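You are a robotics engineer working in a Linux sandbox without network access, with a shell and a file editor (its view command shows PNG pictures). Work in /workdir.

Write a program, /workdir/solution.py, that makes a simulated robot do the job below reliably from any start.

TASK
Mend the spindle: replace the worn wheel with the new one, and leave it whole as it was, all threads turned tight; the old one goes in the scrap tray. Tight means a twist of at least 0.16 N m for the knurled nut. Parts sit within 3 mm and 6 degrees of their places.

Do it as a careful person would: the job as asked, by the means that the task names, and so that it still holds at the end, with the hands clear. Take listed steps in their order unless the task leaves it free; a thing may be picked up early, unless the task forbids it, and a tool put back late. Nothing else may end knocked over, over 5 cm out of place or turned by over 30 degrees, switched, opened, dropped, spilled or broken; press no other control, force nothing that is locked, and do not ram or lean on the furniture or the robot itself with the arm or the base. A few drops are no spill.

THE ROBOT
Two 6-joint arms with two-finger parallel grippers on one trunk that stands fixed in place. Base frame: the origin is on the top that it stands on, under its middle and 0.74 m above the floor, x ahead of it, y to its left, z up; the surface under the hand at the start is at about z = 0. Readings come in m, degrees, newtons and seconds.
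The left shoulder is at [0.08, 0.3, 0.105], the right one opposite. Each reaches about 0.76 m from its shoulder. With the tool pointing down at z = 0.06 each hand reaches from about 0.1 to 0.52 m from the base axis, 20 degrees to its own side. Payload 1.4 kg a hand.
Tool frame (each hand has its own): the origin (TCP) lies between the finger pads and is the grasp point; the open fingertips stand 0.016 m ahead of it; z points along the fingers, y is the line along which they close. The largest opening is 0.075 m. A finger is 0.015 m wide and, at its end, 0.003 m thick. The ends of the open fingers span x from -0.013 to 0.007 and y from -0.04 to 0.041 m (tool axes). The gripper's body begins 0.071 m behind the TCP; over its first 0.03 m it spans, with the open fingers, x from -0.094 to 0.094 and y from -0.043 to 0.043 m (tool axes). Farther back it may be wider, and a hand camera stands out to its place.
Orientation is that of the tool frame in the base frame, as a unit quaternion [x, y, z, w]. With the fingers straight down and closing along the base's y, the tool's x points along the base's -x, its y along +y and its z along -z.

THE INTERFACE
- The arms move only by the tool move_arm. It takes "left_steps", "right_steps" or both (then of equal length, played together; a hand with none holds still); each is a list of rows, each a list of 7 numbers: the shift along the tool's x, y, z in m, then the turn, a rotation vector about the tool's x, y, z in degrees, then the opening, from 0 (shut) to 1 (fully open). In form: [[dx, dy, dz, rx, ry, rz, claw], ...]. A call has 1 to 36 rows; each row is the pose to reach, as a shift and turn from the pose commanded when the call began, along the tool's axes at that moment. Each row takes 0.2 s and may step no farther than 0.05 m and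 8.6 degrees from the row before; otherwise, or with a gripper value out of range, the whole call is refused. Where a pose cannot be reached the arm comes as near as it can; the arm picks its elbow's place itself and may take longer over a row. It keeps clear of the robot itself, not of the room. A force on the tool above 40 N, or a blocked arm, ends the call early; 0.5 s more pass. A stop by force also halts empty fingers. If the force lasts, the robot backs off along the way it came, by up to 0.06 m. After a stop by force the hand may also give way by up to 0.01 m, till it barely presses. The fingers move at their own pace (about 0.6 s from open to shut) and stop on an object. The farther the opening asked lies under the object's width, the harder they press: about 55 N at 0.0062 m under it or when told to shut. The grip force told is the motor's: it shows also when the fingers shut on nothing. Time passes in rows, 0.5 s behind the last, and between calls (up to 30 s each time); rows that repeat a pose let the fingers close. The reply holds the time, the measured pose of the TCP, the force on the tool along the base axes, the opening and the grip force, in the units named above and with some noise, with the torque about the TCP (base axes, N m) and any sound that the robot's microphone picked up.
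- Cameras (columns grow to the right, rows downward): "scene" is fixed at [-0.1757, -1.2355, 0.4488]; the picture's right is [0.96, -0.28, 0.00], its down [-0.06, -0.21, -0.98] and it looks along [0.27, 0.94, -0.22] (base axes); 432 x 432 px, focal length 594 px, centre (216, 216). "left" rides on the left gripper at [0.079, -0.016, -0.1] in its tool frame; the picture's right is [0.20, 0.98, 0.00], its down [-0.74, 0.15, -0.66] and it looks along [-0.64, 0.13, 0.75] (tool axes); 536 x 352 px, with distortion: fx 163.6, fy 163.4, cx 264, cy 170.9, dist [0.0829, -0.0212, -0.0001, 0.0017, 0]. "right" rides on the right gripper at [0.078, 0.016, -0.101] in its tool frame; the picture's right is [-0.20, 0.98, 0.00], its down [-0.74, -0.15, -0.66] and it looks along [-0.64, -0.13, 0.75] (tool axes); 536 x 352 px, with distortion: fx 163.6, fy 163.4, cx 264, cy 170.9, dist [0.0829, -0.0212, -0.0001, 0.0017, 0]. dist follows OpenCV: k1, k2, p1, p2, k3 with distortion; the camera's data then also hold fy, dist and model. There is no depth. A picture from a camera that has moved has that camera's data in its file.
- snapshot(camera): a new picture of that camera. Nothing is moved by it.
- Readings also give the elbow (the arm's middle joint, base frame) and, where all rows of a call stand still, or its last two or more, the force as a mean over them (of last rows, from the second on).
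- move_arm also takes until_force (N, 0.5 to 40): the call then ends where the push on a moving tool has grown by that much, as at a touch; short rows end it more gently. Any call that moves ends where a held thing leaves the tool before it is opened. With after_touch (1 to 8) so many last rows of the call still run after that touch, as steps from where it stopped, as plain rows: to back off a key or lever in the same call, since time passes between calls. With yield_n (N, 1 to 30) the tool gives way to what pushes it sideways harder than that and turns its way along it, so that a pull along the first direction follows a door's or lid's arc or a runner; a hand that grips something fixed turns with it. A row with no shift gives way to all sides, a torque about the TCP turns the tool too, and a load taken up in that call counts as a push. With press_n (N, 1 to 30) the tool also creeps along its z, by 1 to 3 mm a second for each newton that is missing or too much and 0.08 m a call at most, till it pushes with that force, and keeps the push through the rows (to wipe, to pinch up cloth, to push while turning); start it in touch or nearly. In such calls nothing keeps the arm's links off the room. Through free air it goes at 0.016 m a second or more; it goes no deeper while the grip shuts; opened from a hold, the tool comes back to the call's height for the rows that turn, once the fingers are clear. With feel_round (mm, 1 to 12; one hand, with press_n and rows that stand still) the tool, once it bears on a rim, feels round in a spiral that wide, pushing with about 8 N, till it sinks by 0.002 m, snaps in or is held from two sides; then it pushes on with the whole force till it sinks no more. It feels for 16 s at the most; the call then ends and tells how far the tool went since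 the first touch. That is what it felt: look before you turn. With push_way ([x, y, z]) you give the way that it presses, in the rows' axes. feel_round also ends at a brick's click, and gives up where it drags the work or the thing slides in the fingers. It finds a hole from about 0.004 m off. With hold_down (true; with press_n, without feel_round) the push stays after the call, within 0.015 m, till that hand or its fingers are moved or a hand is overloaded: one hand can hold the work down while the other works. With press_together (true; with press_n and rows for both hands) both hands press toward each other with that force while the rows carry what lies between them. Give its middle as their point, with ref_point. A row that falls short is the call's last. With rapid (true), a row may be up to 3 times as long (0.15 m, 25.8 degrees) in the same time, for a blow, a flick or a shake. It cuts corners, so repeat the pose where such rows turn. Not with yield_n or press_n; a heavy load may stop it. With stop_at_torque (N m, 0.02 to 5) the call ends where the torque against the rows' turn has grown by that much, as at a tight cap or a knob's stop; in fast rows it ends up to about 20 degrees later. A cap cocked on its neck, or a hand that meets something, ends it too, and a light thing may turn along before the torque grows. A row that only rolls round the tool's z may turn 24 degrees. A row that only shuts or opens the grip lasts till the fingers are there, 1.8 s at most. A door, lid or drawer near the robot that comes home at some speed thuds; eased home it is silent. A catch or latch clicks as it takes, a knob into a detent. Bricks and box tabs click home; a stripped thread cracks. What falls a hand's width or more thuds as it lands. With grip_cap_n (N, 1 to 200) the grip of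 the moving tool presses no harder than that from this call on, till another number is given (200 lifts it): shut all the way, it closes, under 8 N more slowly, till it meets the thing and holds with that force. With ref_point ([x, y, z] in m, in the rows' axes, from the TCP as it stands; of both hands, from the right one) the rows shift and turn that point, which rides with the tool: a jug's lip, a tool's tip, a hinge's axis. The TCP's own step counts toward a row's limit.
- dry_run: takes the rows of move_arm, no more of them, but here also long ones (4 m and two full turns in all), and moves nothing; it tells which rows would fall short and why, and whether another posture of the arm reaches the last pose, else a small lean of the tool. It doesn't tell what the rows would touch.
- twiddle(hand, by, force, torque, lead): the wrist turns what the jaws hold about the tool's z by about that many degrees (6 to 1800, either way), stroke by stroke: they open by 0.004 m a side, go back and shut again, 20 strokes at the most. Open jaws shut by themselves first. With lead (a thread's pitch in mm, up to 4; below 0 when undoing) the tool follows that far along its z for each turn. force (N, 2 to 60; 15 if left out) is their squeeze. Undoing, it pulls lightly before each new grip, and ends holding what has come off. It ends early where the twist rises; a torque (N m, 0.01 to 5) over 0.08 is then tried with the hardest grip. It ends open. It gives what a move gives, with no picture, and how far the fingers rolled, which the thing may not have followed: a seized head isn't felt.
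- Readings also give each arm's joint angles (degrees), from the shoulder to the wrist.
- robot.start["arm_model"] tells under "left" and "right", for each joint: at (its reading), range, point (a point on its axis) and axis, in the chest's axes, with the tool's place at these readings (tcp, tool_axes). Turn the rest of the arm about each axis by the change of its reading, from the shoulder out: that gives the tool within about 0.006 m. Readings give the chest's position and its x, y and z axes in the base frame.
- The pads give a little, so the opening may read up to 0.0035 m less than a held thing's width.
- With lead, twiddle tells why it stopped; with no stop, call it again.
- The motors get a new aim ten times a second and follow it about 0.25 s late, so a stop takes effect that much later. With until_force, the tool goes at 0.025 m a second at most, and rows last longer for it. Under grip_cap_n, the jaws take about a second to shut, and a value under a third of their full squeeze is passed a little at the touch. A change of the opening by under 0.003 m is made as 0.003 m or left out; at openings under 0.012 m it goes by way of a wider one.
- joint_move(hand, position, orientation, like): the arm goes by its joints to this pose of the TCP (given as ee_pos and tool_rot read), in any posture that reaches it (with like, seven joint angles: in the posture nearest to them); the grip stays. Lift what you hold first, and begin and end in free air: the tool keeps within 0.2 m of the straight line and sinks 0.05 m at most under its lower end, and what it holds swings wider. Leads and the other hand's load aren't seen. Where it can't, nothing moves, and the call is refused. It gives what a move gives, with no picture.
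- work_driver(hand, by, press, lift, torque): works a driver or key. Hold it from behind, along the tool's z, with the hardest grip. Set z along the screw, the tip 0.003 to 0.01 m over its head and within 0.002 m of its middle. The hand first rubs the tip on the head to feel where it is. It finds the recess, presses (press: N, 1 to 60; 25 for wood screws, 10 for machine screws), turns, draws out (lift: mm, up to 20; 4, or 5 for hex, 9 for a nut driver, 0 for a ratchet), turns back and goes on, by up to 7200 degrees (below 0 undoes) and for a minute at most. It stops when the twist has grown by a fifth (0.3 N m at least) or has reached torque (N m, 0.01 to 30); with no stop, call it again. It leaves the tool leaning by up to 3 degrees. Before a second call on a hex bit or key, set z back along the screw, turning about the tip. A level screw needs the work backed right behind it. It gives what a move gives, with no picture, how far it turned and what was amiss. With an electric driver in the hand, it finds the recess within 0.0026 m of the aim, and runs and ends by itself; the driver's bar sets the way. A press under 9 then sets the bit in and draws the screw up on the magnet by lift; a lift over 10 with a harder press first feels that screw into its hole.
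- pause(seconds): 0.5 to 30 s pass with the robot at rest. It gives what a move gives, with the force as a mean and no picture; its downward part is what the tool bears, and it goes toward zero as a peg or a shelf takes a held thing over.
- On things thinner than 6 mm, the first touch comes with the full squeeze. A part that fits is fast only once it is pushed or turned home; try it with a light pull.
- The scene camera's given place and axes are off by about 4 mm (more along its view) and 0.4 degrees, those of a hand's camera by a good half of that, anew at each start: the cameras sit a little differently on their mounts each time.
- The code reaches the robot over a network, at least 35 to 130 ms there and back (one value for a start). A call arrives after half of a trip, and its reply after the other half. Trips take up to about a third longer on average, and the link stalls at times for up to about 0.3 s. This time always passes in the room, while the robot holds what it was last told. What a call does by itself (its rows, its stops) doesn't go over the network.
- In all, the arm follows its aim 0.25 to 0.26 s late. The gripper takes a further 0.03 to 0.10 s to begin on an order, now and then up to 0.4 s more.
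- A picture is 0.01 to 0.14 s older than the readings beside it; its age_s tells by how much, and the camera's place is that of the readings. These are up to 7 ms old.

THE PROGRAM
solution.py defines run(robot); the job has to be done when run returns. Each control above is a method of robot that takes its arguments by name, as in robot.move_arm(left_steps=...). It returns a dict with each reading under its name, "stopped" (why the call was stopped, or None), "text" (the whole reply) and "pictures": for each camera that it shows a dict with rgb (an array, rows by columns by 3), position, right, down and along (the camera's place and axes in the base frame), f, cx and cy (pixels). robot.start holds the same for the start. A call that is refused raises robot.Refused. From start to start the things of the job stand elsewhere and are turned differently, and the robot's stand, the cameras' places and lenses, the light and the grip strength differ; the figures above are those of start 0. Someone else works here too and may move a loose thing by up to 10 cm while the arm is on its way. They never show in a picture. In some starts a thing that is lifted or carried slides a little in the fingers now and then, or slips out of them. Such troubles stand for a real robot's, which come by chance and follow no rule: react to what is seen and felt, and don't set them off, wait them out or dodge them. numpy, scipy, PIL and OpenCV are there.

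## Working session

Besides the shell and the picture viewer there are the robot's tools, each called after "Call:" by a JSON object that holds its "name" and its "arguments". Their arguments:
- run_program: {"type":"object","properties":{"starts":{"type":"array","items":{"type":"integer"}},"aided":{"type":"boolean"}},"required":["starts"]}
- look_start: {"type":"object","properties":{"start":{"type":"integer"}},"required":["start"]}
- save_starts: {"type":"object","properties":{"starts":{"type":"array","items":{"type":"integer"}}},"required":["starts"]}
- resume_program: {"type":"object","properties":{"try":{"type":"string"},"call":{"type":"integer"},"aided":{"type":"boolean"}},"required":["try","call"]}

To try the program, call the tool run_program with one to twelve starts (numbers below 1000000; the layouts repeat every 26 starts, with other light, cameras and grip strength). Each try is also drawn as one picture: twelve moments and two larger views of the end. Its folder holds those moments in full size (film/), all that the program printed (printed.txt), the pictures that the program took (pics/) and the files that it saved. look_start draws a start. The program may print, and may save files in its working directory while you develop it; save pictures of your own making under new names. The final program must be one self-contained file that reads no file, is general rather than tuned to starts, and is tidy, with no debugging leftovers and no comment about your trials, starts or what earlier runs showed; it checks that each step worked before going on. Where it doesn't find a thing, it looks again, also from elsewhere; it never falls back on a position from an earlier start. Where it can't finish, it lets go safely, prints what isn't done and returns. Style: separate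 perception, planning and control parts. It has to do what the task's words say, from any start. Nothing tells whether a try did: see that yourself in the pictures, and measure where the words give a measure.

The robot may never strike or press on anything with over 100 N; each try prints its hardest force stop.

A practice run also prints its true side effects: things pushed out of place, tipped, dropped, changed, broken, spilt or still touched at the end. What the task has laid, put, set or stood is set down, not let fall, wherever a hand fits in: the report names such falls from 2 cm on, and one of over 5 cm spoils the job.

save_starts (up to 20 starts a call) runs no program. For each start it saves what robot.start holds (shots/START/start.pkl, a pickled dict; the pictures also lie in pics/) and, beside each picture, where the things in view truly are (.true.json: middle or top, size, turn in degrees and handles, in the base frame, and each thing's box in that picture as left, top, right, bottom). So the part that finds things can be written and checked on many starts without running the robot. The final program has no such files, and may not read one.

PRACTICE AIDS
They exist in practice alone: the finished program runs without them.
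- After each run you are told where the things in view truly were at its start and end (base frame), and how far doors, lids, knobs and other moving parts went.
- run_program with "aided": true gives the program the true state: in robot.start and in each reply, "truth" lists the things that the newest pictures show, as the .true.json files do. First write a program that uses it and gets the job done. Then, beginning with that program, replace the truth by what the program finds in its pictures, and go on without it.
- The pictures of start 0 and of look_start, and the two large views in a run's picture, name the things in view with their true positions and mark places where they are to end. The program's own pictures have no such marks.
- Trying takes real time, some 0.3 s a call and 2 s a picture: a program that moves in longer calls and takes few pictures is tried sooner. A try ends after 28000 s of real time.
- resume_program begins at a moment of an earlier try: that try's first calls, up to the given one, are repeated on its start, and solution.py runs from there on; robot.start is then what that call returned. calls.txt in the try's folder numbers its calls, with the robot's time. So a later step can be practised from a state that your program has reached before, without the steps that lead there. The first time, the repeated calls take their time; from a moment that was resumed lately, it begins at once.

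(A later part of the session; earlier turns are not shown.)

Call:
{"name": "run_program", "arguments": {"starts": [1,3,13,20], "aided": true}}

```text
start 1: the program ran to its end; ended at 737 s after 436 calls; force stops 1, the hardest at 43 N; side effects: none; picture: runs/009_start1/film.png
truly, at the start (base frame, m): new wheel middle [0.294, -0.287, 0.016], turned -103.0 degrees; wheel flange middle [0.2, -0.07, 0.113], turned -90.0 degrees; wheel guard middle [0.2, -0.07, 0.117], turned -90.0 degrees; worn wheel middle [0.2, -0.07, 0.09], turned -90.0 degrees; scrap top [0.197, 0.185, 0.004], turned -101.0 degrees; scrap tray middle [0.197, 0.185, 0.015], turned -101.0 degrees; leaflet middle [0.419, -0.002, 0.133], turned -90.0 degrees; die spring middle [0.245, -0.665, 0.015], turned -90.0 degrees; guide pillar middle [0.099, -0.595, 0.053], turned -90.0 degrees; die bush middle [0.18, -0.65, 0.011], turned -90.0 degrees
truly, at the end (base frame, m): new wheel middle [0.2, -0.07, 0.09], turned -49.0 degrees; wheel flange middle [0.2, -0.07, 0.113], turned -95.0 degrees; wheel guard middle [0.2, -0.07, 0.117], turned -90.0 degrees; worn wheel middle [0.195, 0.187, 0.02], turned -73.0 degrees; guide pillar middle [0.099, -0.595, 0.053], turned -90.0 degrees; guide pillar middle [0.051, -0.595, 0.053], turned -90.0 degrees; punch middle [0.099, -0.64, 0.034], turned -90.0 degrees; die bush middle [0.18, -0.65, 0.011], turned -90.0 degrees; die spring middle [0.245, -0.665, 0.015], turned -90.0 degrees; punch middle [0.051, -0.64, 0.034], turned -90.0 degrees; scrap tray middle [0.197, 0.185, 0.015], turned -101.0 degrees; white tool block middle [0.075, -0.67, 0.013], turned -90.0 degrees
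The new wheel is on, the nut is tight, the guard is back and the worn wheel lies in the scrap tray.

start 3: the program ran to its end; ended at 694 s after 402 calls; force stops 0; side effects: none; picture: runs/009_start3/film.png
truly, at the start (base frame, m): new wheel middle [0.234, -0.323, 0.016], turned 156.0 degrees; wheel flange middle [0.2, -0.17, 0.113], turned -90.0 degrees; wheel guard middle [0.2, -0.17, 0.117], turned -90.0 degrees; knurled nut middle [0.2, -0.17, 0.127], turned -90.0 degrees; worn wheel middle [0.2, -0.17, 0.09], turned -90.0 degrees; scrap top [0.122, 0.056, 0.004], turned -92.0 degrees; leaflet middle [0.487, -0.186, 0.133], turned -101.0 degrees; lid knob middle [0.15, 0.42, 0.01], turned -90.0 degrees; tumbler lid middle [0.22, 0.565, 0.011], turned -90.0 degrees; scrap tray middle [0.122, 0.056, 0.015], turned -92.0 degrees; spring board middle [0.035, 0.525, 0.01], turned -90.0 degrees
truly, at the end (base frame, m): new wheel middle [0.2, -0.17, 0.09], turned 174.0 degrees; wheel flange middle [0.2, -0.17, 0.113], turned -91.0 degrees; wheel guard middle [0.2, -0.17, 0.117], turned -90.0 degrees; knurled nut middle [0.2, -0.17, 0.127], turned -30.0 degrees; worn wheel middle [0.123, 0.06, 0.02], turned -51.0 degrees; lid knob middle [0.15, 0.42, 0.01], turned -90.0 degrees; spring board middle [0.035, 0.525, 0.01], turned -90.0 degrees; guide pillar middle [0.099, -0.695, 0.053], turned -90.0 degrees; guide pillar middle [0.051, -0.695, 0.053], turned -90.0 degrees; die bush middle [0.18, -0.75, 0.011], turned -90.0 degrees; punch middle [0.051, -0.74, 0.034], turned -90.0 degrees; die spring middle [0.245, -0.765, 0.015], turned -90.0 degrees; white tool block middle [0.075, -0.77, 0.013], turned -90.0 degrees; leaflet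 middle [0.487, -0.186, 0.133], turned -101.0 degrees; scrap tray middle [0.122, 0.056, 0.015], turned -92.0 degrees
The new wheel is on, the nut is tight, the guard is back and the worn wheel lies in the scrap tray.

start 13: the program ran to its end; ended at 681 s after 409 calls; force stops 0; side effects: none; picture: runs/009_start13/film.png
truly, at the start (base frame, m): new wheel middle [0.249, -0.339, 0.016], turned -159.0 degrees; wheel flange middle [0.2, -0.17, 0.113], turned -90.0 degrees; wheel guard middle [0.2, -0.17, 0.117], turned -90.0 degrees; worn wheel middle [0.2, -0.17, 0.09], turned -90.0 degrees; scrap top [0.176, 0.129, 0.004], turned -78.0 degrees; leaflet middle [0.484, -0.078, 0.133], turned -88.0 degrees; lid knob middle [0.15, 0.42, 0.01], turned -90.0 degrees; scrap tray middle [0.176, 0.129, 0.015], turned -78.0 degrees; tumbler lid middle [0.22, 0.565, 0.011], turned -90.0 degrees
truly, at the end (base frame, m): new wheel middle [0.2, -0.17, 0.09], turned -106.0 degrees; wheel flange middle [0.2, -0.17, 0.113], turned -92.0 degrees; wheel guard middle [0.2, -0.17, 0.117], turned -90.0 degrees; worn wheel middle [0.178, 0.132, 0.02], turned -58.0 degrees; lid knob middle [0.15, 0.42, 0.01], turned -90.0 degrees; guide pillar middle [0.099, -0.695, 0.053], turned -90.0 degrees; guide pillar middle [0.051, -0.695, 0.053], turned -90.0 degrees; punch middle [0.099, -0.74, 0.034], turned -90.0 degrees; die bush middle [0.18, -0.75, 0.011], turned -90.0 degrees; punch middle [0.051, -0.74, 0.034], turned -90.0 degrees; scrap tray middle [0.176, 0.129, 0.015], turned -78.0 degrees; die spring middle [0.245, -0.765, 0.015], turned -90.0 degrees; white tool block middle [0.075, -0.77, 0.013], turned -90.0 degrees
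The new wheel is on, the nut is tight, the guard is back and the worn wheel lies in the scrap tray.

start 20: the program ran to its end; ended at 703 s after 400 calls; force stops 0; side effects: none; picture: runs/009_start20/film.png
truly, at the start (base frame, m): new wheel middle [0.212, -0.169, 0.016], turned 125.0 degrees; wheel flange middle [0.2, -0.02, 0.113], turned -90.0 degrees; wheel guard middle [0.2, -0.02, 0.117], turned -90.0 degrees; knurled nut middle [0.2, -0.02, 0.127], turned -90.0 degrees; worn wheel middle [0.2, -0.02, 0.09], turned -90.0 degrees; scrap tray middle [0.194, 0.172, 0.015], turned -112.0 degrees; leaflet middle [0.472, 0.097, 0.133], turned -76.0 degrees; die spring middle [0.245, -0.615, 0.015], turned -90.0 degrees; die bush middle [0.18, -0.6, 0.011], turned -90.0 degrees; guide pillar middle [0.099, -0.545, 0.053], turned -90.0 degrees; punch middle [0.099, -0.59, 0.034], turned -90.0 degrees; guide pillar middle [0.051, -0.545, 0.053], turned -90.0 degrees; tumbler lid middle [0.22, 0.715, 0.011], turned -90.0 degrees
truly, at the end (base frame, m): new wheel middle [0.2, -0.02, 0.09], turned 158.0 degrees; wheel flange middle [0.2, -0.02, 0.113], turned -90.0 degrees; wheel guard middle [0.2, -0.02, 0.117], turned -90.0 degrees; knurled nut middle [0.2, -0.02, 0.127], turned -39.0 degrees; worn wheel middle [0.195, 0.175, 0.02], turned -89.0 degrees; scrap top [0.194, 0.172, 0.004], turned -112.0 degrees; guide pillar middle [0.099, -0.545, 0.053], turned -90.0 degrees; guide pillar middle [0.051, -0.545, 0.053], turned -90.0 degrees; punch middle [0.099, -0.59, 0.034], turned -90.0 degrees; die bush middle [0.18, -0.6, 0.011], turned -90.0 degrees; die spring middle [0.245, -0.615, 0.015], turned -90.0 degrees; punch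 middle [0.051, -0.59, 0.034], turned -90.0 degrees; white tool block middle [0.075, -0.62, 0.013], turned -90.0 degrees; scrap tray middle [0.194, 0.172, 0.015], turned -112.0 degrees
The new wheel is on, the nut is tight, the guard is back and the worn wheel lies in the scrap tray.
```

```bash
cd /workdir && sed -n '/STEP new wheel/,$p' runs/009_start1/notes.txt | grep -v "     spindle\|route" | cut -c1-250
```

```text
[190 350s] STEP new wheel spindle
[192 356s]   look at new wheel [ 297.2 -292.8   -1.3] z[0. 0.] yaw -0.0 1.0 158 T[0.294, -0.287] foot 0.0 yaw -103 tilt 0
[194 358s]   look at new wheel [ 296.7 -291.7   -1.5] z[0. 0.] yaw -0.0 1.0 173 T[0.294, -0.287] foot 0.0 yaw -103 tilt 0
[201 365s]     in hand [(0.98, 128)]
[201 365s]   took right 0.0528 [ 2.6 -0.5 26.4] z[-20.    1.4] yaw -180.0 T[0.291, -0.287] foot 0.035 yaw -103 tilt 1
[203 369s]     in hand [(1.0, 129)]
[203 369s]   fix [ 0.1 -0.9 -0.2] [ 0.  -0.  -0.2] load [ -2.4  -4.3 152. ] z[0.6 0.8] yaw 57.4 held [ 2.5 -0.5 26.5] z[-20.5   1.2] yaw -180.0 T[0.198, -0.074] foot 0.151 yaw -48 tilt 1
[205 370s]     in hand [(1.0, 129)]
[205 370s]   fix [ 0.2 -0.3  0.1] [ 0.1 -0.1  0.1] load [ -1.4  -1.7 146.4] z[0.4 0.4] yaw 57.7 held [ 2.6 -0.5 26.4] z[-20.5   1.2] yaw -180.0 T[0.199, -0.071] foot 0.146 yaw -48 tilt 0
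[207 372s]     in hand [(1.0, 129)]
[207 372s]   fix [ 0.  -0.1 -0.2] [-0.1  0.   0. ] load [ -1.4  -0.2 142.9] z[0.1 0.1] yaw 58.0 held [ 2.5 -0.5 26.5] z[-20.5   1.2] yaw -180.0 T[0.198, -0.069] foot 0.142 yaw -48 tilt 0
[209 373s]     in hand [(1.0, 129)]
[209 373s]   fix [-0.2  0.5  0.1] [0. 0. 0.] load [ -0.1   1.  141.7] z[-0.1  0.1] yaw 58.0 held [ 2.5 -0.5 26.5] z[-20.5   1.2] yaw -180.0 T[0.2, -0.068] foot 0.141 yaw -48 tilt 0
[211 374s]     in hand [(1.0, 129)]
[211 374s]   fix [-0.5 -0.1 -0.2] [0.  0.  0.2] load [  0.3  -0.2 139. ] z[ 0.1 -0.1] yaw 57.8 held [ 2.5 -0.4 26.5] z[-20.4   1.1] yaw -180.0 T[0.2, -0.069] foot 0.138 yaw -48 tilt 0
[212 376s]   in 0.0 [ -0.9   0.1 136.4] z[-0.  -0.1] yaw 0.1 [-0.2, 0.3, -0.2]
[213 377s]   in 0.004 [  0.5   0.2 130.8] z[-0.1 -0. ] yaw 0.1 [-0.3, 0.8, 0.0]
[214 378s]   in 0.007 [  0.3   0.4 129.4] z[ 0. -0.] yaw -0.3 [-0.5, 0.0, 0.3]
[215 381s]   push 0.004 [-0.5  0.6 74.4] z[-0.1 -0.2] yaw -0.2 [-0.2, 1.1, 2.1]
[216 381s]     in hand [(0.82, 107)]
[216 381s]   fix [ 1.3 -0.8 -0.4] [-0.1  0.1  0.2] load [ 0.2 -1.2 74.2] z[0.3 0. ] yaw 57.8 held [ 2.8 -0.4 26.2] z[-20.6   1.2] yaw -180.0 T[0.2, -0.07] foot 0.074 yaw -48 tilt 0
[220 385s]   fix [-0.4 -0.4  0.2] [ 0.4  0.1 -0.2]
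[220 385s]     on spindle new wheel 1.0 131 [ 0.2 -0.9 73.8] z[ 0.4 -0.5] yaw -0.0 T[0.2, -0.07] foot 0.074 yaw -48 tilt 0
[220 385s] STEP flange spindle
[222 389s]   look at flange [100.8  69.5   2.7] z[0. 0.] yaw 94.1 0.8 66 T[0.097, 0.064] foot 0.0 yaw -54 tilt 0
[224 391s]   look at flange [100.3  70.7   2.7] z[0. 0.] yaw 94.1 0.79 65 T[0.097, 0.064] foot 0.0 yaw -54 tilt 0
[231 398s]     in hand [(0.77, 56)]
[231 398s]   took right 0.0248 [ 5.6 -0.  22.6] z[-15.9  -0.1] yaw -180.0 T[0.097, 0.062] foot 0.031 yaw -54 tilt 0
[233 401s]     in hand [(0.41, 37), (0.38, 36)]
[233 401s]   fix [-0.7  2.2 -0.1] [-0.4  0.1  0. ] load [ -2.6   1.4 153.9] z[-0.4  0.2] yaw 58.3 held [ 5.3 -0.1 22.9] z[-15.1   0.3] yaw 180.0 T[0.197, -0.07] foot 0.154 yaw -90 tilt 0
[235 403s]     in hand [(0.42, 39), (0.46, 40)]
[235 403s]   fix [ 0.4 -0.4 -0.1] [-0.  -0.1 -0.1] load [ -2.1  -3.  150.2] z[-9.8 -6.8] yaw 58.4 held [ 6.2 -0.5 19.9] z[-3.8  4.9] yaw 179.4 T[0.198, -0.073] foot 0.148 yaw -90 tilt 0
[237 404s]     in hand [(0.58, 48), (0.61, 54)]
[237 404s]   fix [1.3 0.6 1.5] [ 0.2 -0.2 -0.2] load [ -2.1  -3.4 147.3] z[10.   3.3] yaw 57.8 held [ 9.1  1.3 17.9] z[-11.9  -1.8] yaw 179.7 T[0.202, -0.071] foot 0.137 yaw -90 tilt 12
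[239 406s]     in hand [(0.42, 39), (0.44, 40)]
[239 406s]   fix [-0.2 -1.5 -1.7] [-0.1  0.3 -0.1] load [ -0.8  -3.7 139.9] z[-4.8  4.9] yaw 57.9 held [ 9.2 -0.1 17.4] z[-13.    5.1] yaw 179.7 T[0.201, -0.07] foot 0.134 yaw -90 tilt 4
[241 407s]     in hand [(0.47, 43), (0.46, 41)]
[241 407s]   fix [-0.7  0.4  0.7] [-0.1 -0.3  0.2] load [ -0.5  -0.6 141.2] z[-1.5  0.4] yaw 57.8 held [ 9.7 -0.4 16.8] z[-12.8   6.2] yaw 179.7 T[0.202, -0.067] foot 0.135 yaw -90 tilt 5
[243 409s]     in hand [(0.46, 41), (0.54, 45)]
[243 409s]   fix [-0.   0.3  0.2] [ 0.1 -0.1 -0.1] load [  2.6   5.2 136.2] z[ -0.9 -11.5] yaw 57.4 held [ 4.8 -0.2 22.8] z[-3.2  0.9] yaw 179.1 T[0.202, -0.066] foot 0.134 yaw -90 tilt 7
[245 411s]   in 0.0 [ -0.2   0.5 135.4] z[ 0.1 -0. ] yaw -0.2 [1.2, 0.8, 0.5]
[246 412s]   in 0.004 [ -0.2  -0.6 131.2] z[-0.  0.] yaw 0.0 [0.6, 0.3, -0.3]
[247 413s]   in 0.007 [ -0.4   0.2 129.1] z[ 0.1 -0. ] yaw 0.0 [0.5, 0.2, 0.1]
[248 415s]   push 0.004 [  0.6   1.1 114.8] z[-1.  -0.1] yaw 0.0 [-0.4, 1.7, 9.1]
[249 415s]     in hand [(0.6, 48), (0.59, 52)]
[249 415s]   fix [ 1.2 -0.8  0.2] [ 0.1  0.5 -0.2] load [  0.9   0.6 121.1] z[-18.9 -14.1] yaw 59.2 held [ 3.8 -0.3 16.7] z[18.5  9.3] yaw 177.0 T[0.2, -0.07] foot 0.11 yaw -91 tilt 11
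[250 418s] EXTRA ['stops so far: 1, the hardest at 43 N', 'stopped in row 6 (right hand): the force on the tool passed its limit at 43 N (the readings are from after the stop); the commanded pose is now the measured one']
[250 418s] STOP right stopped in row 6 (right hand): the force on the tool passed its limit at 43 N (the readings are from after the stop); the commanded pose is now the measured one 0.0384 1.4
[250 418s]   push 0.006 [ -2.6  -0.5 114.7] z[-6.2  1.8] yaw -0.2 [2.3, 2.4, 5.3]
[251 418s]     in hand [(0.61, 52), (0.81, 65)]
[251 418s]   fix [ 0.8  2.2 -0. ] [ 0.  -0.7 -0.2] load [ -0.4   0.7 109.4] z[ 6.7 -0.6] yaw 57.8 held [ 2.3 -0.  21.8] z[8.9 1.4] yaw 178.1 T[0.201, -0.07] foot 0.106 yaw -95 tilt 8
[252 420s] EXTRA ['stops so far: 1, the hardest at 43 N']
[252 420s]   push 0.01 [  1.9   1.2 107.1] z[-0.2 -0.7] yaw 0.2 [0.0, 1.8, 10.5]
[253 420s]     in hand [(0.84, 67)]
[253 420s]   fix [-0.2 -1.6  0.2] [-0.1  0.4 -0.2] load [ -0.2   0.7 106.9] z[ 0.7 -0.3] yaw 57.8 held [ 2.  -0.2 22.2] z[8.9 1.6] yaw 178.1 T[0.2, -0.07] foot 0.106 yaw -95 tilt 2
[254 421s] EXTRA ['stops so far: 1, the hardest at 43 N']
[255 422s] EXTRA ['stops so far: 1, the hardest at 43 N']
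[256 424s] EXTRA ['stops so far: 1, the hardest at 43 N']
[257 424s]   fix [-0.   0.7 -0.3] [-0.1 -0.4 -0.1]
[257 424s]     on spindle flange 0.96 87 [ -0.3   0.6 105.5] z[-0.1  0.5] yaw 0.0 T[0.2, -0.07] foot 0.106 yaw -95 tilt 0
[257 424s] STEP nut spindle
[258 429s] EXTRA ['stops so far: 1, the hardest at 43 N']
[259 429s]   look at nut [ 276.6 -426.8   -1.5] z[0. 0.] yaw -29.9 0.73 63 T[0.275, -0.421] foot 0.0 yaw -139 tilt 0
[260 431s] EXTRA ['stops so far: 1, the hardest at 43 N']
[261 431s]   look at nut [ 278.1 -425.4   -1.3] z[0. 0.] yaw -29.9 0.67 66 T[0.275, -0.421] foot 0.0 yaw -139 tilt 0
[262 432s] EXTRA ['stops so far: 1, the hardest at 43 N']
[263 433s] EXTRA ['stops so far: 1, the hardest at 43 N']
[264 434s] EXTRA ['stops so far: 1, the hardest at 43 N']
[265 435s] EXTRA ['stops so far: 1, the hardest at 43 N']
[266 436s] EXTRA ['stops so far: 1, the hardest at 43 N']
[267 438s] EXTRA ['stops so far: 1, the hardest at 43 N']
[268 438s]     in hand [(0.55, 39), (0.62, 43)]
[268 438s]   took right 0.032 [-1.8 -0.4 22.1] z[-8.9  1.2] yaw 180.0 T[0.275, -0.418] foot 0.037 yaw -138 tilt 1
[269 443s] EXTRA ['stops so far: 1, the hardest at 43 N']
[270 443s]     in hand [(0.96, 63)]
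[270 443s]   fix [0.6 0.5 0.3] [-0.2 -0.1 -0.4] load [  3.3   1.5 154.3] z[2.8 1.9] yaw 57.8 held [-0.1 -0.  20.4] z[-11.   0.] yaw 180.0 T[0.203, -0.069] foot 0.153 yaw -50 tilt 5
[271 445s] EXTRA ['stops so far: 1, the hardest at 43 N']
[272 445s]     in hand [(0.93, 62)]
[272 445s]   fix [-0.3 -0.2 -0.4] [-0.   0.1  0.1] load [  1.4   1.  144.9] z[1.4 1.5] yaw 58.5 held [ 0.5  0.1 19.5] z[-11.2   0.4] yaw 180.0 T[0.201, -0.069] foot 0.144 yaw -49 tilt 3
[273 446s] EXTRA ['stops so far: 1, the hardest at 43 N']
[274 446s]     in hand [(0.98, 63)]
[274 446s]   fix [ 0.1 -0.1 -0.2] [-0.1 -0.   0.1] load [  0.6   1.3 141.1] z[0.8 0.9] yaw 58.0 held [ 0.5  0.1 19.5] z[-11.6   0. ] yaw 180.0 T[0.201, -0.069] foot 0.14 yaw -49 tilt 3
[275 447s] EXTRA ['stops so far: 1, the hardest at 43 N']
[276 447s]     in hand [(0.96, 62)]
[276 447s]   fix [ 0.1 -0.  -0.1] [0.1 0.  0. ] load [  0.6   1.8 137.5] z[0.1 0.6] yaw 58.2 held [ 0.4  0.1 19.7] z[-11.5   0.2] yaw 180.0 T[0.2, -0.069] foot 0.137 yaw -49 tilt 2
[277 449s] EXTRA ['stops so far: 1, the hardest at 43 N']
[278 449s]     in hand [(0.93, 62)]
[278 449s]   fix [-0.6  0.4  0. ] [-0.1 -0.2  0.1] load [ -2.2  -1.8 136.4] z[0.3 0.8] yaw 58.3 held [ 0.6  0.  19.4] z[-11.2   0.5] yaw 180.0 T[0.198, -0.072] foot 0.135 yaw -49 tilt 3
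[279 450s] EXTRA ['stops so far: 1, the hardest at 43 N']
[280 450s]     in hand [(0.96, 62)]
[280 450s]   fix [-0.3 -0.2  0.2] [ 0.  -0.1  0.1] load [  0.    1.7 139.8] z[ 0.5 -0.1] yaw 58.2 held [ 0.3 -0.  19.8] z[-11.4   0.4] yaw 180.0 T[0.2, -0.069] foot 0.139 yaw -49 tilt 2
[281 451s] EXTRA ['stops so far: 1, the hardest at 43 N']
[282 452s] EXTRA ['stops so far: 1, the hardest at 43 N']
[282 452s]   in 0.0 [  1.3  -0.1 134.9] z[0.3 0.1] yaw -0.0 [0.5, 0.3, -0.4]
[283 453s] EXTRA ['stops so far: 1, the hardest at 43 N']
[283 453s]   in 0.004 [  0.7   0.1 130.8] z[ 0.5 -0.2] yaw 0.3 [0.4, 0.8, -0.8]
[284 454s] EXTRA ['stops so far: 1, the hardest at 43 N']
[284 454s]   in 0.007 [  0.7   0.2 128.9] z[ 0.5 -0.3] yaw 0.2 [0.1, 0.6, 1.7]
[285 455s] EXTRA ['stops so far: 1, the hardest at 43 N']
[285 455s]   push 0.004 [  0.7   0.4 128.7] z[ 0.6 -0.3] yaw 0.2 [-0.1, -1.1, 2.5]
[286 455s]     in hand [(0.86, 59)]
[286 455s]   fix [ 0.2 -0.1  0.4] [ 0.1  0.1 -0.1] load [ -0.2   0.1 129.7] z[-0.6 -1. ] yaw 58.2 held [ 0.8  0.  19.1] z[-9.7  0.9] yaw 180.0 T[0.2, -0.07] foot 0.129 yaw -49 tilt 0
[287 457s] EXTRA ['stops so far: 1, the hardest at 43 N']
[288 460s] EXTRA ['stops so far: 1, the hardest at 43 N']
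[288 460s]   stroke 0 True 0.129 0.032 [-0.7, -3.1, 2.0] [0.35, 0.04, 0.03]
[289 461s] EXTRA ['stops so far: 1, the hardest at 43 N']
[290 465s] EXTRA ['stops so far: 1, the hardest at 43 N']
[291 465s]   fix [ 1.1 -1.4 -0.4] [-0.1  0.1 -0.5]
[291 465s]     on spindle nut 0.75 73 [  0.1  -0.3 129.3] z[ 0.6 -0.7] yaw 0.0 T[0.2, -0.07] foot 0.129 yaw -108 tilt 0
[292 468s] EXTRA ['stops so far: 1, the hardest at 43 N']
[293 472s] EXTRA ['stops so far: 1, the hardest at 43 N']
[293 472s]   stroke 1 True 0.1293 0.0323 [1.2, -0.3, 2.2] [0.11, 0.01, 0.04]
[294 473s] EXTRA ['stops so far: 1, the hardest at 43 N']
[295 477s] EXTRA ['stops so far: 1, the hardest at 43 N']
[296 479s] EXTRA ['stops so far: 1, the hardest at 43 N']
[297 483s] EXTRA ['stops so far: 1, the hardest at 43 N']
[297 483s]   stroke 2 True 0.1288 0.0323 [-0.4, 0.0, 2.3] [0.04, -0.07, 0.05]
[298 484s] EXTRA ['stops so far: 1, the hardest at 43 N']
[299 488s] EXTRA ['stops so far: 1, the hardest at 43 N']
[300 490s] EXTRA ['stops so far: 1, the hardest at 43 N']
[301 494s] EXTRA ['stops so far: 1, the hardest at 43 N']
[301 494s]   stroke 3 True 0.1283 0.0323 [1.0, -0.2, 3.7] [-0.04, 0.04, 0.04]
[302 495s] EXTRA ['stops so far: 1, the hardest at 43 N']
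[303 499s] EXTRA ['stops so far: 1, the hardest at 43 N']
[304 499s]   fix [-0.   0.1 -0.1] [0.1 0.  0.1]
[304 499s]     on spindle nut 0.77 80 [ -0.1  -0.2 127.8] z[ 0.1 -0.5] yaw 0.0 T[0.2, -0.07] foot 0.128 yaw -105 tilt 0
[305 501s] EXTRA ['stops so far: 1, the hardest at 43 N']
[306 505s] EXTRA ['stops so far: 1, the hardest at 43 N']
[306 505s]   stroke 4 True 0.1278 0.0323 [1.5, -2.0, 2.2] [0.13, 0.05, 0.06]
[307 506s] EXTRA ['stops so far: 1, the hardest at 43 N']
[308 510s] EXTRA ['stops so far: 1, the hardest at 43 N']
[309 512s] EXTRA ['stops so far: 1, the hardest at 43 N']
[310 516s] EXTRA ['stops so far: 1, the hardest at 43 N']
[310 516s]   stroke 5 True 0.1273 0.0323 [-1.0, -2.5, -0.4] [0.01, 0.03, 0.02]
[311 517s] EXTRA ['stops so far: 1, the hardest at 43 N']
[312 522s] EXTRA ['stops so far: 1, the hardest at 43 N']
[313 524s] EXTRA ['stops so far: 1, the hardest at 43 N']
[314 527s] EXTRA ['stops so far: 1, the hardest at 43 N']
[314 527s]   stroke 6 True 0.1268 0.0323 [0.4, -3.4, 0.6] [0.11, 0.06, 0.07]
[315 528s] EXTRA ['stops so far: 1, the hardest at 43 N']
[316 532s] EXTRA ['stops so far: 1, the hardest at 43 N']
[317 532s]   fix [-0.6  0.4 -0.1] [-0.1 -0.1  0.2]
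[317 532s]     on spindle nut 0.73 77 [  0.   -0.3 126.2] z[ 0.4 -1.1] yaw 0.0 T[0.2, -0.07] foot 0.126 yaw -106 tilt 0
[318 535s] EXTRA ['stops so far: 1, the hardest at 43 N']
[319 539s] EXTRA ['stops so far: 1, the hardest at 43 N']
[319 539s]   stroke 7 True 0.1262 0.0323 [1.0, -2.3, 0.7] [0.23, 0.05, 0.04]
[320 540s] EXTRA ['stops so far: 1, the hardest at 43 N']
[321 544s] EXTRA ['stops so far: 1, the hardest at 43 N']
[322 546s] EXTRA ['stops so far: 1, the hardest at 43 N']
[323 550s] EXTRA ['stops so far: 1, the hardest at 43 N']
[323 550s]   stroke 8 True 0.1257 0.0323 [0.5, -0.3, 0.8] [-0.01, 0.02, 0.04]
[324 552s] EXTRA ['stops so far: 1, the hardest at 43 N']
[325 556s] EXTRA ['stops so far: 1, the hardest at 43 N']
[326 558s] EXTRA ['stops so far: 1, the hardest at 43 N']
[327 562s] EXTRA ['stops so far: 1, the hardest at 43 N']
[327 562s]   stroke 9 True 0.1252 0.0323 [1.2, -2.0, 0.3] [0.1, 0.05, 0.05]
[328 563s] EXTRA ['stops so far: 1, the hardest at 43 N']
[329 567s] EXTRA ['stops so far: 1, the hardest at 43 N']
[330 567s]   fix [ 0.6 -0.3  0.1] [ 0.   0.  -0.3]
[330 567s]     on spindle nut 0.81 81 [ -0.   -0.2 124.7] z[ 0.4 -0.5] yaw 0.0 T[0.2, -0.07] foot 0.125 yaw -106 tilt 0
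[331 569s] EXTRA ['stops so far: 1, the hardest at 43 N']
[332 573s] EXTRA ['stops so far: 1, the hardest at 43 N']
[332 573s]   stroke 10 True 0.1247 0.0323 [1.7, -0.6, 1.9] [0.1, 0.05, 0.08]
[333 574s] EXTRA ['stops so far: 1, the hardest at 43 N']
[334 578s] EXTRA ['stops so far: 1, the hardest at 43 N']
[335 580s] EXTRA ['stops so far: 1, the hardest at 43 N']
[336 584s] EXTRA ['stops so far: 1, the hardest at 43 N']
[336 584s]   stroke 11 True 0.1242 0.0323 [-0.3, -0.7, 0.2] [-0.05, 0.07, 0.08]
[337 585s] EXTRA ['stops so far: 1, the hardest at 43 N']
[338 589s] EXTRA ['stops so far: 1, the hardest at 43 N']
[339 591s] EXTRA ['stops so far: 1, the hardest at 43 N']
[340 595s] EXTRA ['stops so far: 1, the hardest at 43 N']
[340 595s]   stroke 12 True 0.1237 0.0323 [0.0, -0.4, 1.7] [0.08, 0.03, 0.08]
[341 596s] EXTRA ['stops so far: 1, the hardest at 43 N']
[342 600s] EXTRA ['stops so far: 1, the hardest at 43 N']
[343 600s]   fix [ 0.1 -0.1 -0.2] [0.  0.  0.1]
[343 600s]     on spindle nut 0.79 73 [  0.1  -0.2 123.3] z[ 0.2 -0.6] yaw 0.0 T[0.2, -0.07] foot 0.123 yaw -106 tilt 0
[344 602s] EXTRA ['stops so far: 1, the hardest at 43 N']
[345 606s] EXTRA ['stops so far: 1, the hardest at 43 N']
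[345 606s]   stroke 13 True 0.1233 0.0323 [-0.6, -3.1, -1.5] [0.33, 0.01, 0.07]
[346 608s] EXTRA ['stops so far: 1, the hardest at 43 N']
[347 612s] EXTRA ['stops so far: 1, the hardest at 43 N']
[348 614s] EXTRA ['stops so far: 1, the hardest at 43 N']
[349 618s] EXTRA ['stops so far: 1, the hardest at 43 N']
[349 618s]   stroke 14 True 0.1228 0.0323 [0.6, -1.1, 0.3] [0.07, 0.01, 0.06]
[350 619s] EXTRA ['stops so far: 1, the hardest at 43 N']
[351 623s] EXTRA ['stops so far: 1, the hardest at 43 N']
[352 625s] EXTRA ['stops so far: 1, the hardest at 43 N']
[353 629s] EXTRA ['stops so far: 1, the hardest at 43 N']
[353 629s]   stroke 15 True 0.1223 0.0323 [-0.2, -2.6, -0.2] [0.11, 0.09, 0.05]
[354 630s] EXTRA ['stops so far: 1, the hardest at 43 N']
[355 634s] EXTRA ['stops so far: 1, the hardest at 43 N']
[356 634s]   fix [-0.5  0.1  0. ] [0.  0.1 0. ]
[356 634s]     on spindle nut 0.78 62 [  0.2  -0.2 121.9] z[ 0.1 -0.3] yaw 0.0 T[0.2, -0.07] foot 0.122 yaw -106 tilt 0
[357 636s] EXTRA ['stops so far: 1, the hardest at 43 N']
[358 640s] EXTRA ['stops so far: 1, the hardest at 43 N']
[358 640s]   stroke 16 True 0.1219 0.0323 [1.5, -0.4, 1.7] [0.1, -0.01, 0.1]
[359 641s] EXTRA ['stops so far: 1, the hardest at 43 N']
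[360 645s] EXTRA ['stops so far: 1, the hardest at 43 N']
[361 647s] EXTRA ['stops so far: 1, the hardest at 43 N']
[362 651s] EXTRA ['stops so far: 1, the hardest at 43 N']
[362 651s]   stroke 17 True 0.1214 0.0323 [0.2, -2.7, 0.0] [0.33, 0.03, 0.07]
[363 652s] EXTRA ['stops so far: 1, the hardest at 43 N']
[364 656s] EXTRA ['stops so far: 1, the hardest at 43 N']
[365 659s] EXTRA ['stops so far: 1, the hardest at 43 N']
[366 661s] EXTRA ['stops so far: 1, the hardest at 43 N', 'stopped in row 8 (right hand): the torque grew by the amount asked; the commanded pose is now the measured one']
[366 661s] STOP right stopped in row 8 (right hand): the torque grew by the amount asked; the commanded pose is now the measured one 0.004 66.0
[366 661s]   stroke 18 False 0.1209 0.0323 [0.8, -0.5, 0.3] [0.07, 0.07, -0.14]
[367 662s] EXTRA ['stops so far: 1, the hardest at 43 N']
[368 665s] EXTRA ['stops so far: 1, the hardest at 43 N']
[369 665s]   fix [ 0.4 -0.3  0.1] [ 0.  -0.1 -0.1]
[369 665s]     on spindle nut 0.76 60 [  0.1  -0.2 120.6] z[ 0.3 -0.7] yaw 0.0 T[0.2, -0.07] foot 0.12 yaw -40 tilt 0
[370 666s] EXTRA ['stops so far: 1, the hardest at 43 N']
[371 667s] EXTRA ['stops so far: 1, the hardest at 43 N']
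[371 667s]   tighten 0.0 -0.2 -0.02 [1.6, -0.4, 0.7] [-0.11, 0.48, 0.05]
[372 668s] EXTRA ['stops so far: 1, the hardest at 43 N']
[372 668s]   tighten 1.0 -0.1 -0.02 [0.9, -1.8, 0.3] [0.16, 0.12, 0.21]
[373 669s] EXTRA ['stops so far: 1, the hardest at 43 N']
[373 669s]   tighten 2.0 0.2 -0.02 [1.1, -1.8, -0.4] [0.03, 0.26, 0.26]
[374 670s] EXTRA ['stops so far: 1, the hardest at 43 N']
[374 670s]   tighten 3.0 0.9 -0.02 [1.2, -2.4, -0.6] [0.08, 0.18, 0.3]
[375 670s] EXTRA ['stops so far: 1, the hardest at 43 N']
[375 670s]   tighten 4.0 1.7 -0.02 [1.0, -1.4, 0.4] [0.12, 0.02, 0.3]
[376 671s] EXTRA ['stops so far: 1, the hardest at 43 N']
[376 671s]   tighten 5.0 2.7 -0.02 [0.2, -1.3, -0.2] [0.14, -0.14, 0.29]
[377 672s] EXTRA ['stops so far: 1, the hardest at 43 N']
[377 672s]   tighten 6.0 3.7 -0.02 [0.5, -1.8, 0.1] [0.18, -0.1, 0.31]
[378 673s] EXTRA ['stops so far: 1, the hardest at 43 N']
[379 674s] EXTRA ['stops so far: 1, the hardest at 43 N']
[380 674s]   fix [-0.4  0.5  0.4] [ 0. -0. -0.]
[380 674s]     on spindle nut 0.94 64 [ -0.1  -0.1 120.6] z[-0.2 -0.4] yaw 0.0 T[0.2, -0.07] foot 0.12 yaw -44 tilt 0
[380 674s] STEP guard spindle
[381 680s] EXTRA ['stops so far: 1, the hardest at 43 N']
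[382 680s]   look at guard [ 426.4 -376.4   -2.8] z[0. 0.] yaw -72.3 0.88 208 T[0.423, -0.372] foot 0.0 yaw -162 tilt 0
[383 682s] EXTRA ['stops so far: 1, the hardest at 43 N']
[384 682s]   look at guard [ 426.2 -374.9   -2.9] z[0. 0.] yaw -71.9 0.82 220 T[0.423, -0.372] foot 0.0 yaw -162 tilt 0
[385 684s] EXTRA ['stops so far: 1, the hardest at 43 N']
[386 685s] EXTRA ['stops so far: 1, the hardest at 43 N']
[387 686s] EXTRA ['stops so far: 1, the hardest at 43 N']
[388 687s] EXTRA ['stops so far: 1, the hardest at 43 N']
[389 688s] EXTRA ['stops so far: 1, the hardest at 43 N']
[390 690s] EXTRA ['stops so far: 1, the hardest at 43 N']
[391 690s]     in hand [(0.85, 216)]
[391 690s]   took right 0.0248 [43.2 -3.4 99. ] z[-25.3   2. ] yaw -117.5 T[0.422, -0.37] foot 0.032 yaw -162 tilt 1
[392 695s] EXTRA ['stops so far: 1, the hardest at 43 N']
[393 695s]     in hand [(0.76, 193)]
[393 695s]   fix [-1.5  0.9  0.8] [-0.2 -0.1  0. ] load [ -3.5  -2.1 152.5] z[0.3 0.6] yaw 0.1 held [43.1 -3.2 99. ] z[-25.2   1.9] yaw -117.4 T[0.197, -0.072] foot 0.151 yaw -89 tilt 1
[394 698s] EXTRA ['stops so far: 1, the hardest at 43 N']
[395 698s]     in hand [(0.7, 178)]
[395 698s]   fix [-0.4 -0.7 -0.7] [ 0.1 -0.   0.2] load [-1. -4. 93.] z[0.1 0.8] yaw -0.1 held [42.6 -3.5 99.1] z[-24.9   2.1] yaw -117.0 T[0.199, -0.073] foot 0.091 yaw -89 tilt 1
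[396 700s] EXTRA ['stops so far: 1, the hardest at 43 N']
[397 700s]     in hand [(0.75, 190)]
[397 700s]   fix [ 0.4 -0.2  0.3] [-0.1 -0.  -0. ] load [ 1.   0.4 92.9] z[-0.1  0. ] yaw -0.1 held [42.7 -3.5 98.9] z[-25.    2.1] yaw -117.0 T[0.201, -0.069] foot 0.092 yaw -89 tilt 0
[398 701s] EXTRA ['stops so far: 1, the hardest at 43 N']
[399 701s]     in hand [(0.71, 179)]
[399 701s]   fix [-0.2 -0.3 -0.3] [0.1 0.1 0. ] load [ 0.2 -0.7 87.9] z[-0.  -0.2] yaw 0.1 held [42.6 -3.3 98.9] z[-24.9   2. ] yaw -117.1 T[0.2, -0.07] foot 0.087 yaw -89 tilt 0
[400 703s] EXTRA ['stops so far: 1, the hardest at 43 N']
[400 703s]   in 0.0 [ 0.8 -0.1 83.2] z[-0.   0.1] yaw 0.1 [1.0, 0.6, -1.2]
[401 704s] EXTRA ['stops so far: 1, the hardest at 43 N']
[401 704s]   in 0.004 [-0.4 -0.1 81.1] z[0.1 0.1] yaw 0.0 [0.0, 0.3, 1.1]
[402 705s] EXTRA ['stops so far: 1, the hardest at 43 N']
[402 705s]   in 0.007 [ 1.2  0.1 80.8] z[-0.3 -0.8] yaw -0.2 [-2.1, -0.2, 0.9]
[403 705s]     in hand [(0.76, 193)]
[403 705s]   fix [-0.5  0.   0.2] [ 0.2 -0.   0. ] load [ 0.2 -0.4 80.9] z[-0.  -0.4] yaw -0.3 held [43.6 -3.4 98.5] z[-25.5   2.1] yaw -116.9 T[0.2, -0.07] foot 0.08 yaw -89 tilt 0
[404 706s] EXTRA ['stops so far: 1, the hardest at 43 N']
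[405 706s]     in hand [(0.75, 192)]
[405 706s]   fix [0.4 0.4 0.3] [-0.2 -0.   0. ] load [-0.  -2.3 93.7] z[0.3 0.7] yaw -0.1 held [43.5 -3.4 98.4] z[-25.4   2.1] yaw -116.8 T[0.2, -0.071] foot 0.091 yaw -89 tilt 1
[406 708s] EXTRA ['stops so far: 1, the hardest at 43 N']
[407 708s]     in hand [(0.67, 171), (0.67, 171)]
[407 708s]   fix [ 0.1 -0.4 -0.3] [0.2 0.1 0. ] load [ 1.1 -1.7 90.5] z[0.5 0.4] yaw 0.5 held [43.6 -3.3 98.3] z[-25.5   2. ] yaw -116.8 T[0.201, -0.071] foot 0.088 yaw -89 tilt 1
[408 710s] EXTRA ['stops so far: 1, the hardest at 43 N']
[409 710s]     in hand [(0.69, 175), (0.69, 175)]
[409 710s]   fix [ 0.8 -0.7 -0.1] [-0.1 -0.1 -0.2] load [ 1.4 -0.8 88.4] z[ 0.2 -0.1] yaw 0.4 held [43.6 -3.2 98.3] z[-25.4   2. ] yaw -116.9 T[0.202, -0.07] foot 0.087 yaw -89 tilt 0
[410 711s] EXTRA ['stops so far: 1, the hardest at 43 N']
[411 711s]     in hand [(0.7, 178), (0.7, 178)]
[411 711s]   fix [-0.   0.2 -0.1] [ 0.  -0.   0.1] load [ 1.8 -0.6 85.9] z[0.2 0.2] yaw 0.1 held [43.6 -3.2 98.5] z[-25.5   1.9] yaw -116.9 T[0.202, -0.07] foot 0.084 yaw -89 tilt 1
[412 713s] EXTRA ['stops so far: 1, the hardest at 43 N']
[412 713s]   in 0.0 [ 3.5  1.6 84.7] z[-0.2  0.1] yaw -0.2 [0.8, 0.7, -1.5]
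[413 714s] EXTRA ['stops so far: 1, the hardest at 43 N']
[413 714s]   in 0.004 [ 3.4  1.5 84.7] z[-0.6 -0.9] yaw 0.1 [-0.7, 1.2, 3.4]
[414 715s] EXTRA ['stops so far: 1, the hardest at 43 N']
[414 715s]   in 0.007 [ 5.1  5.1 83.3] z[-1.1 -1.4] yaw 0.3 [-0.5, 0.2, 6.6]
[415 715s]     in hand [(0.72, 187)]
[415 715s]   fix [-0.4 -0.1  0.5] [ 0.   0.1 -0.1] load [ 1.9  1.  83.9] z[0.5 0.9] yaw 1.2 held [47.9 -2.9 96.1] z[-27.9   1.8] yaw -117.2 T[0.202, -0.068] foot 0.081 yaw -88 tilt 1
[416 716s] EXTRA ['stops so far: 1, the hardest at 43 N']
[417 716s]     in hand [(0.77, 201)]
[417 716s]   fix [ 0.4  0.1 -0.5] [-0.2 -0.   0. ] load [-3.1 -4.  90.4] z[0.5 1.2] yaw 0.6 held [47.9 -3.  96.2] z[-28.    1.8] yaw -117.2 T[0.197, -0.072] foot 0.087 yaw -89 tilt 2
[418 718s] EXTRA ['stops so far: 1, the hardest at 43 N']
[419 718s]     in hand [(0.76, 196)]
[419 718s]   fix [-0.3 -0.1 -0.1] [0.  0.  0.1] load [-4.1 -2.6 90.4] z[0.3 0.2] yaw -0.2 held [47.9 -3.  96.3] z[-28.    1.8] yaw -117.1 T[0.196, -0.072] foot 0.089 yaw -89 tilt 1
[420 720s] EXTRA ['stops so far: 1, the hardest at 43 N']
[421 720s]     in hand [(0.8, 204)]
[421 720s]   fix [ 0.1 -0.1 -0. ] [ 0.2 -0.  -0.1] load [-3.1 -1.3 86.3] z[0.1 0.1] yaw 0.3 held [47.8 -3.  96.3] z[-28.    1.7] yaw -117.1 T[0.197, -0.071] foot 0.085 yaw -89 tilt 1
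[422 721s] EXTRA ['stops so far: 1, the hardest at 43 N']
[423 721s]     in hand [(0.77, 198)]
[423 721s]   fix [ 0.3  0.  -0.1] [-0.1  0.   0. ] load [-2.9 -1.9 86. ] z[0.1 0.5] yaw 0.2 held [47.8 -3.  96.2] z[-27.9   1.8] yaw -117.1 T[0.197, -0.071] foot 0.084 yaw -89 tilt 1
[424 722s] EXTRA ['stops so far: 1, the hardest at 43 N']
[425 722s]     in hand [(0.76, 196)]
[425 722s]   fix [-1.4  0.2  0. ] [ 0.  -0.   0.3] load [-4.3 -1.7 85.8] z[0.2 0.1] yaw 0.0 held [47.7 -3.  96.1] z[-27.8   1.7] yaw -117.1 T[0.196, -0.071] foot 0.084 yaw -89 tilt 1
[426 724s] EXTRA ['stops so far: 1, the hardest at 43 N']
[427 725s] EXTRA ['stops so far: 1, the hardest at 43 N']
[427 725s]   in 0.0 [-2.8  0.4 85.7] z[0.  0.1] yaw 0.2 [-0.1, 0.1, 1.4]
[428 726s] EXTRA ['stops so far: 1, the hardest at 43 N']
[428 726s]   in 0.004 [-0.1 -0.6 76.8] z[-0.1  0.4] yaw -0.3 [-0.1, 0.4, -0.9]
[429 727s] EXTRA ['stops so far: 1, the hardest at 43 N']
[429 727s]   in 0.007 [-1.2  0.1 76.4] z[-0.2 -0.1] yaw -0.2 [0.8, 0.1, 0.0]
[430 729s] EXTRA ['stops so far: 1, the hardest at 43 N']
[430 729s]   push 0.004 [-0.5 -0.2 65. ] z[-0.1 -0.3] yaw -0.2 [-0.6, -0.7, 5.0]
[431 729s]     in hand [(0.73, 188)]
[431 729s]   fix [ 0.8 -0.1  0. ] [-0.  -0.  -0.2] load [ 0.2 -0.4 64.8] z[-0.  -0.1] yaw -0.3 held [47.8 -2.8 96.3] z[-28.    1.7] yaw -117.1 T[0.2, -0.07] foot 0.064 yaw -90 tilt 0
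[432 730s] EXTRA ['stops so far: 1, the hardest at 43 N']
[433 731s] EXTRA ['stops so far: 1, the hardest at 43 N']
[434 732s] EXTRA ['stops so far: 1, the hardest at 43 N']
[435 732s]   fix [0.1 1.3 0.4] [-0.3  0.3 -0. ]
[435 732s]     on spindle guard 0.83 212 [ 0.1 -0.1 64.7] z[0.1 0.3] yaw -0.3 T[0.2, -0.07] foot 0.064 yaw -90 tilt 0
[436 737s] EXTRA ['stops so far: 1, the hardest at 43 N']
[436 737s] real 1123
```

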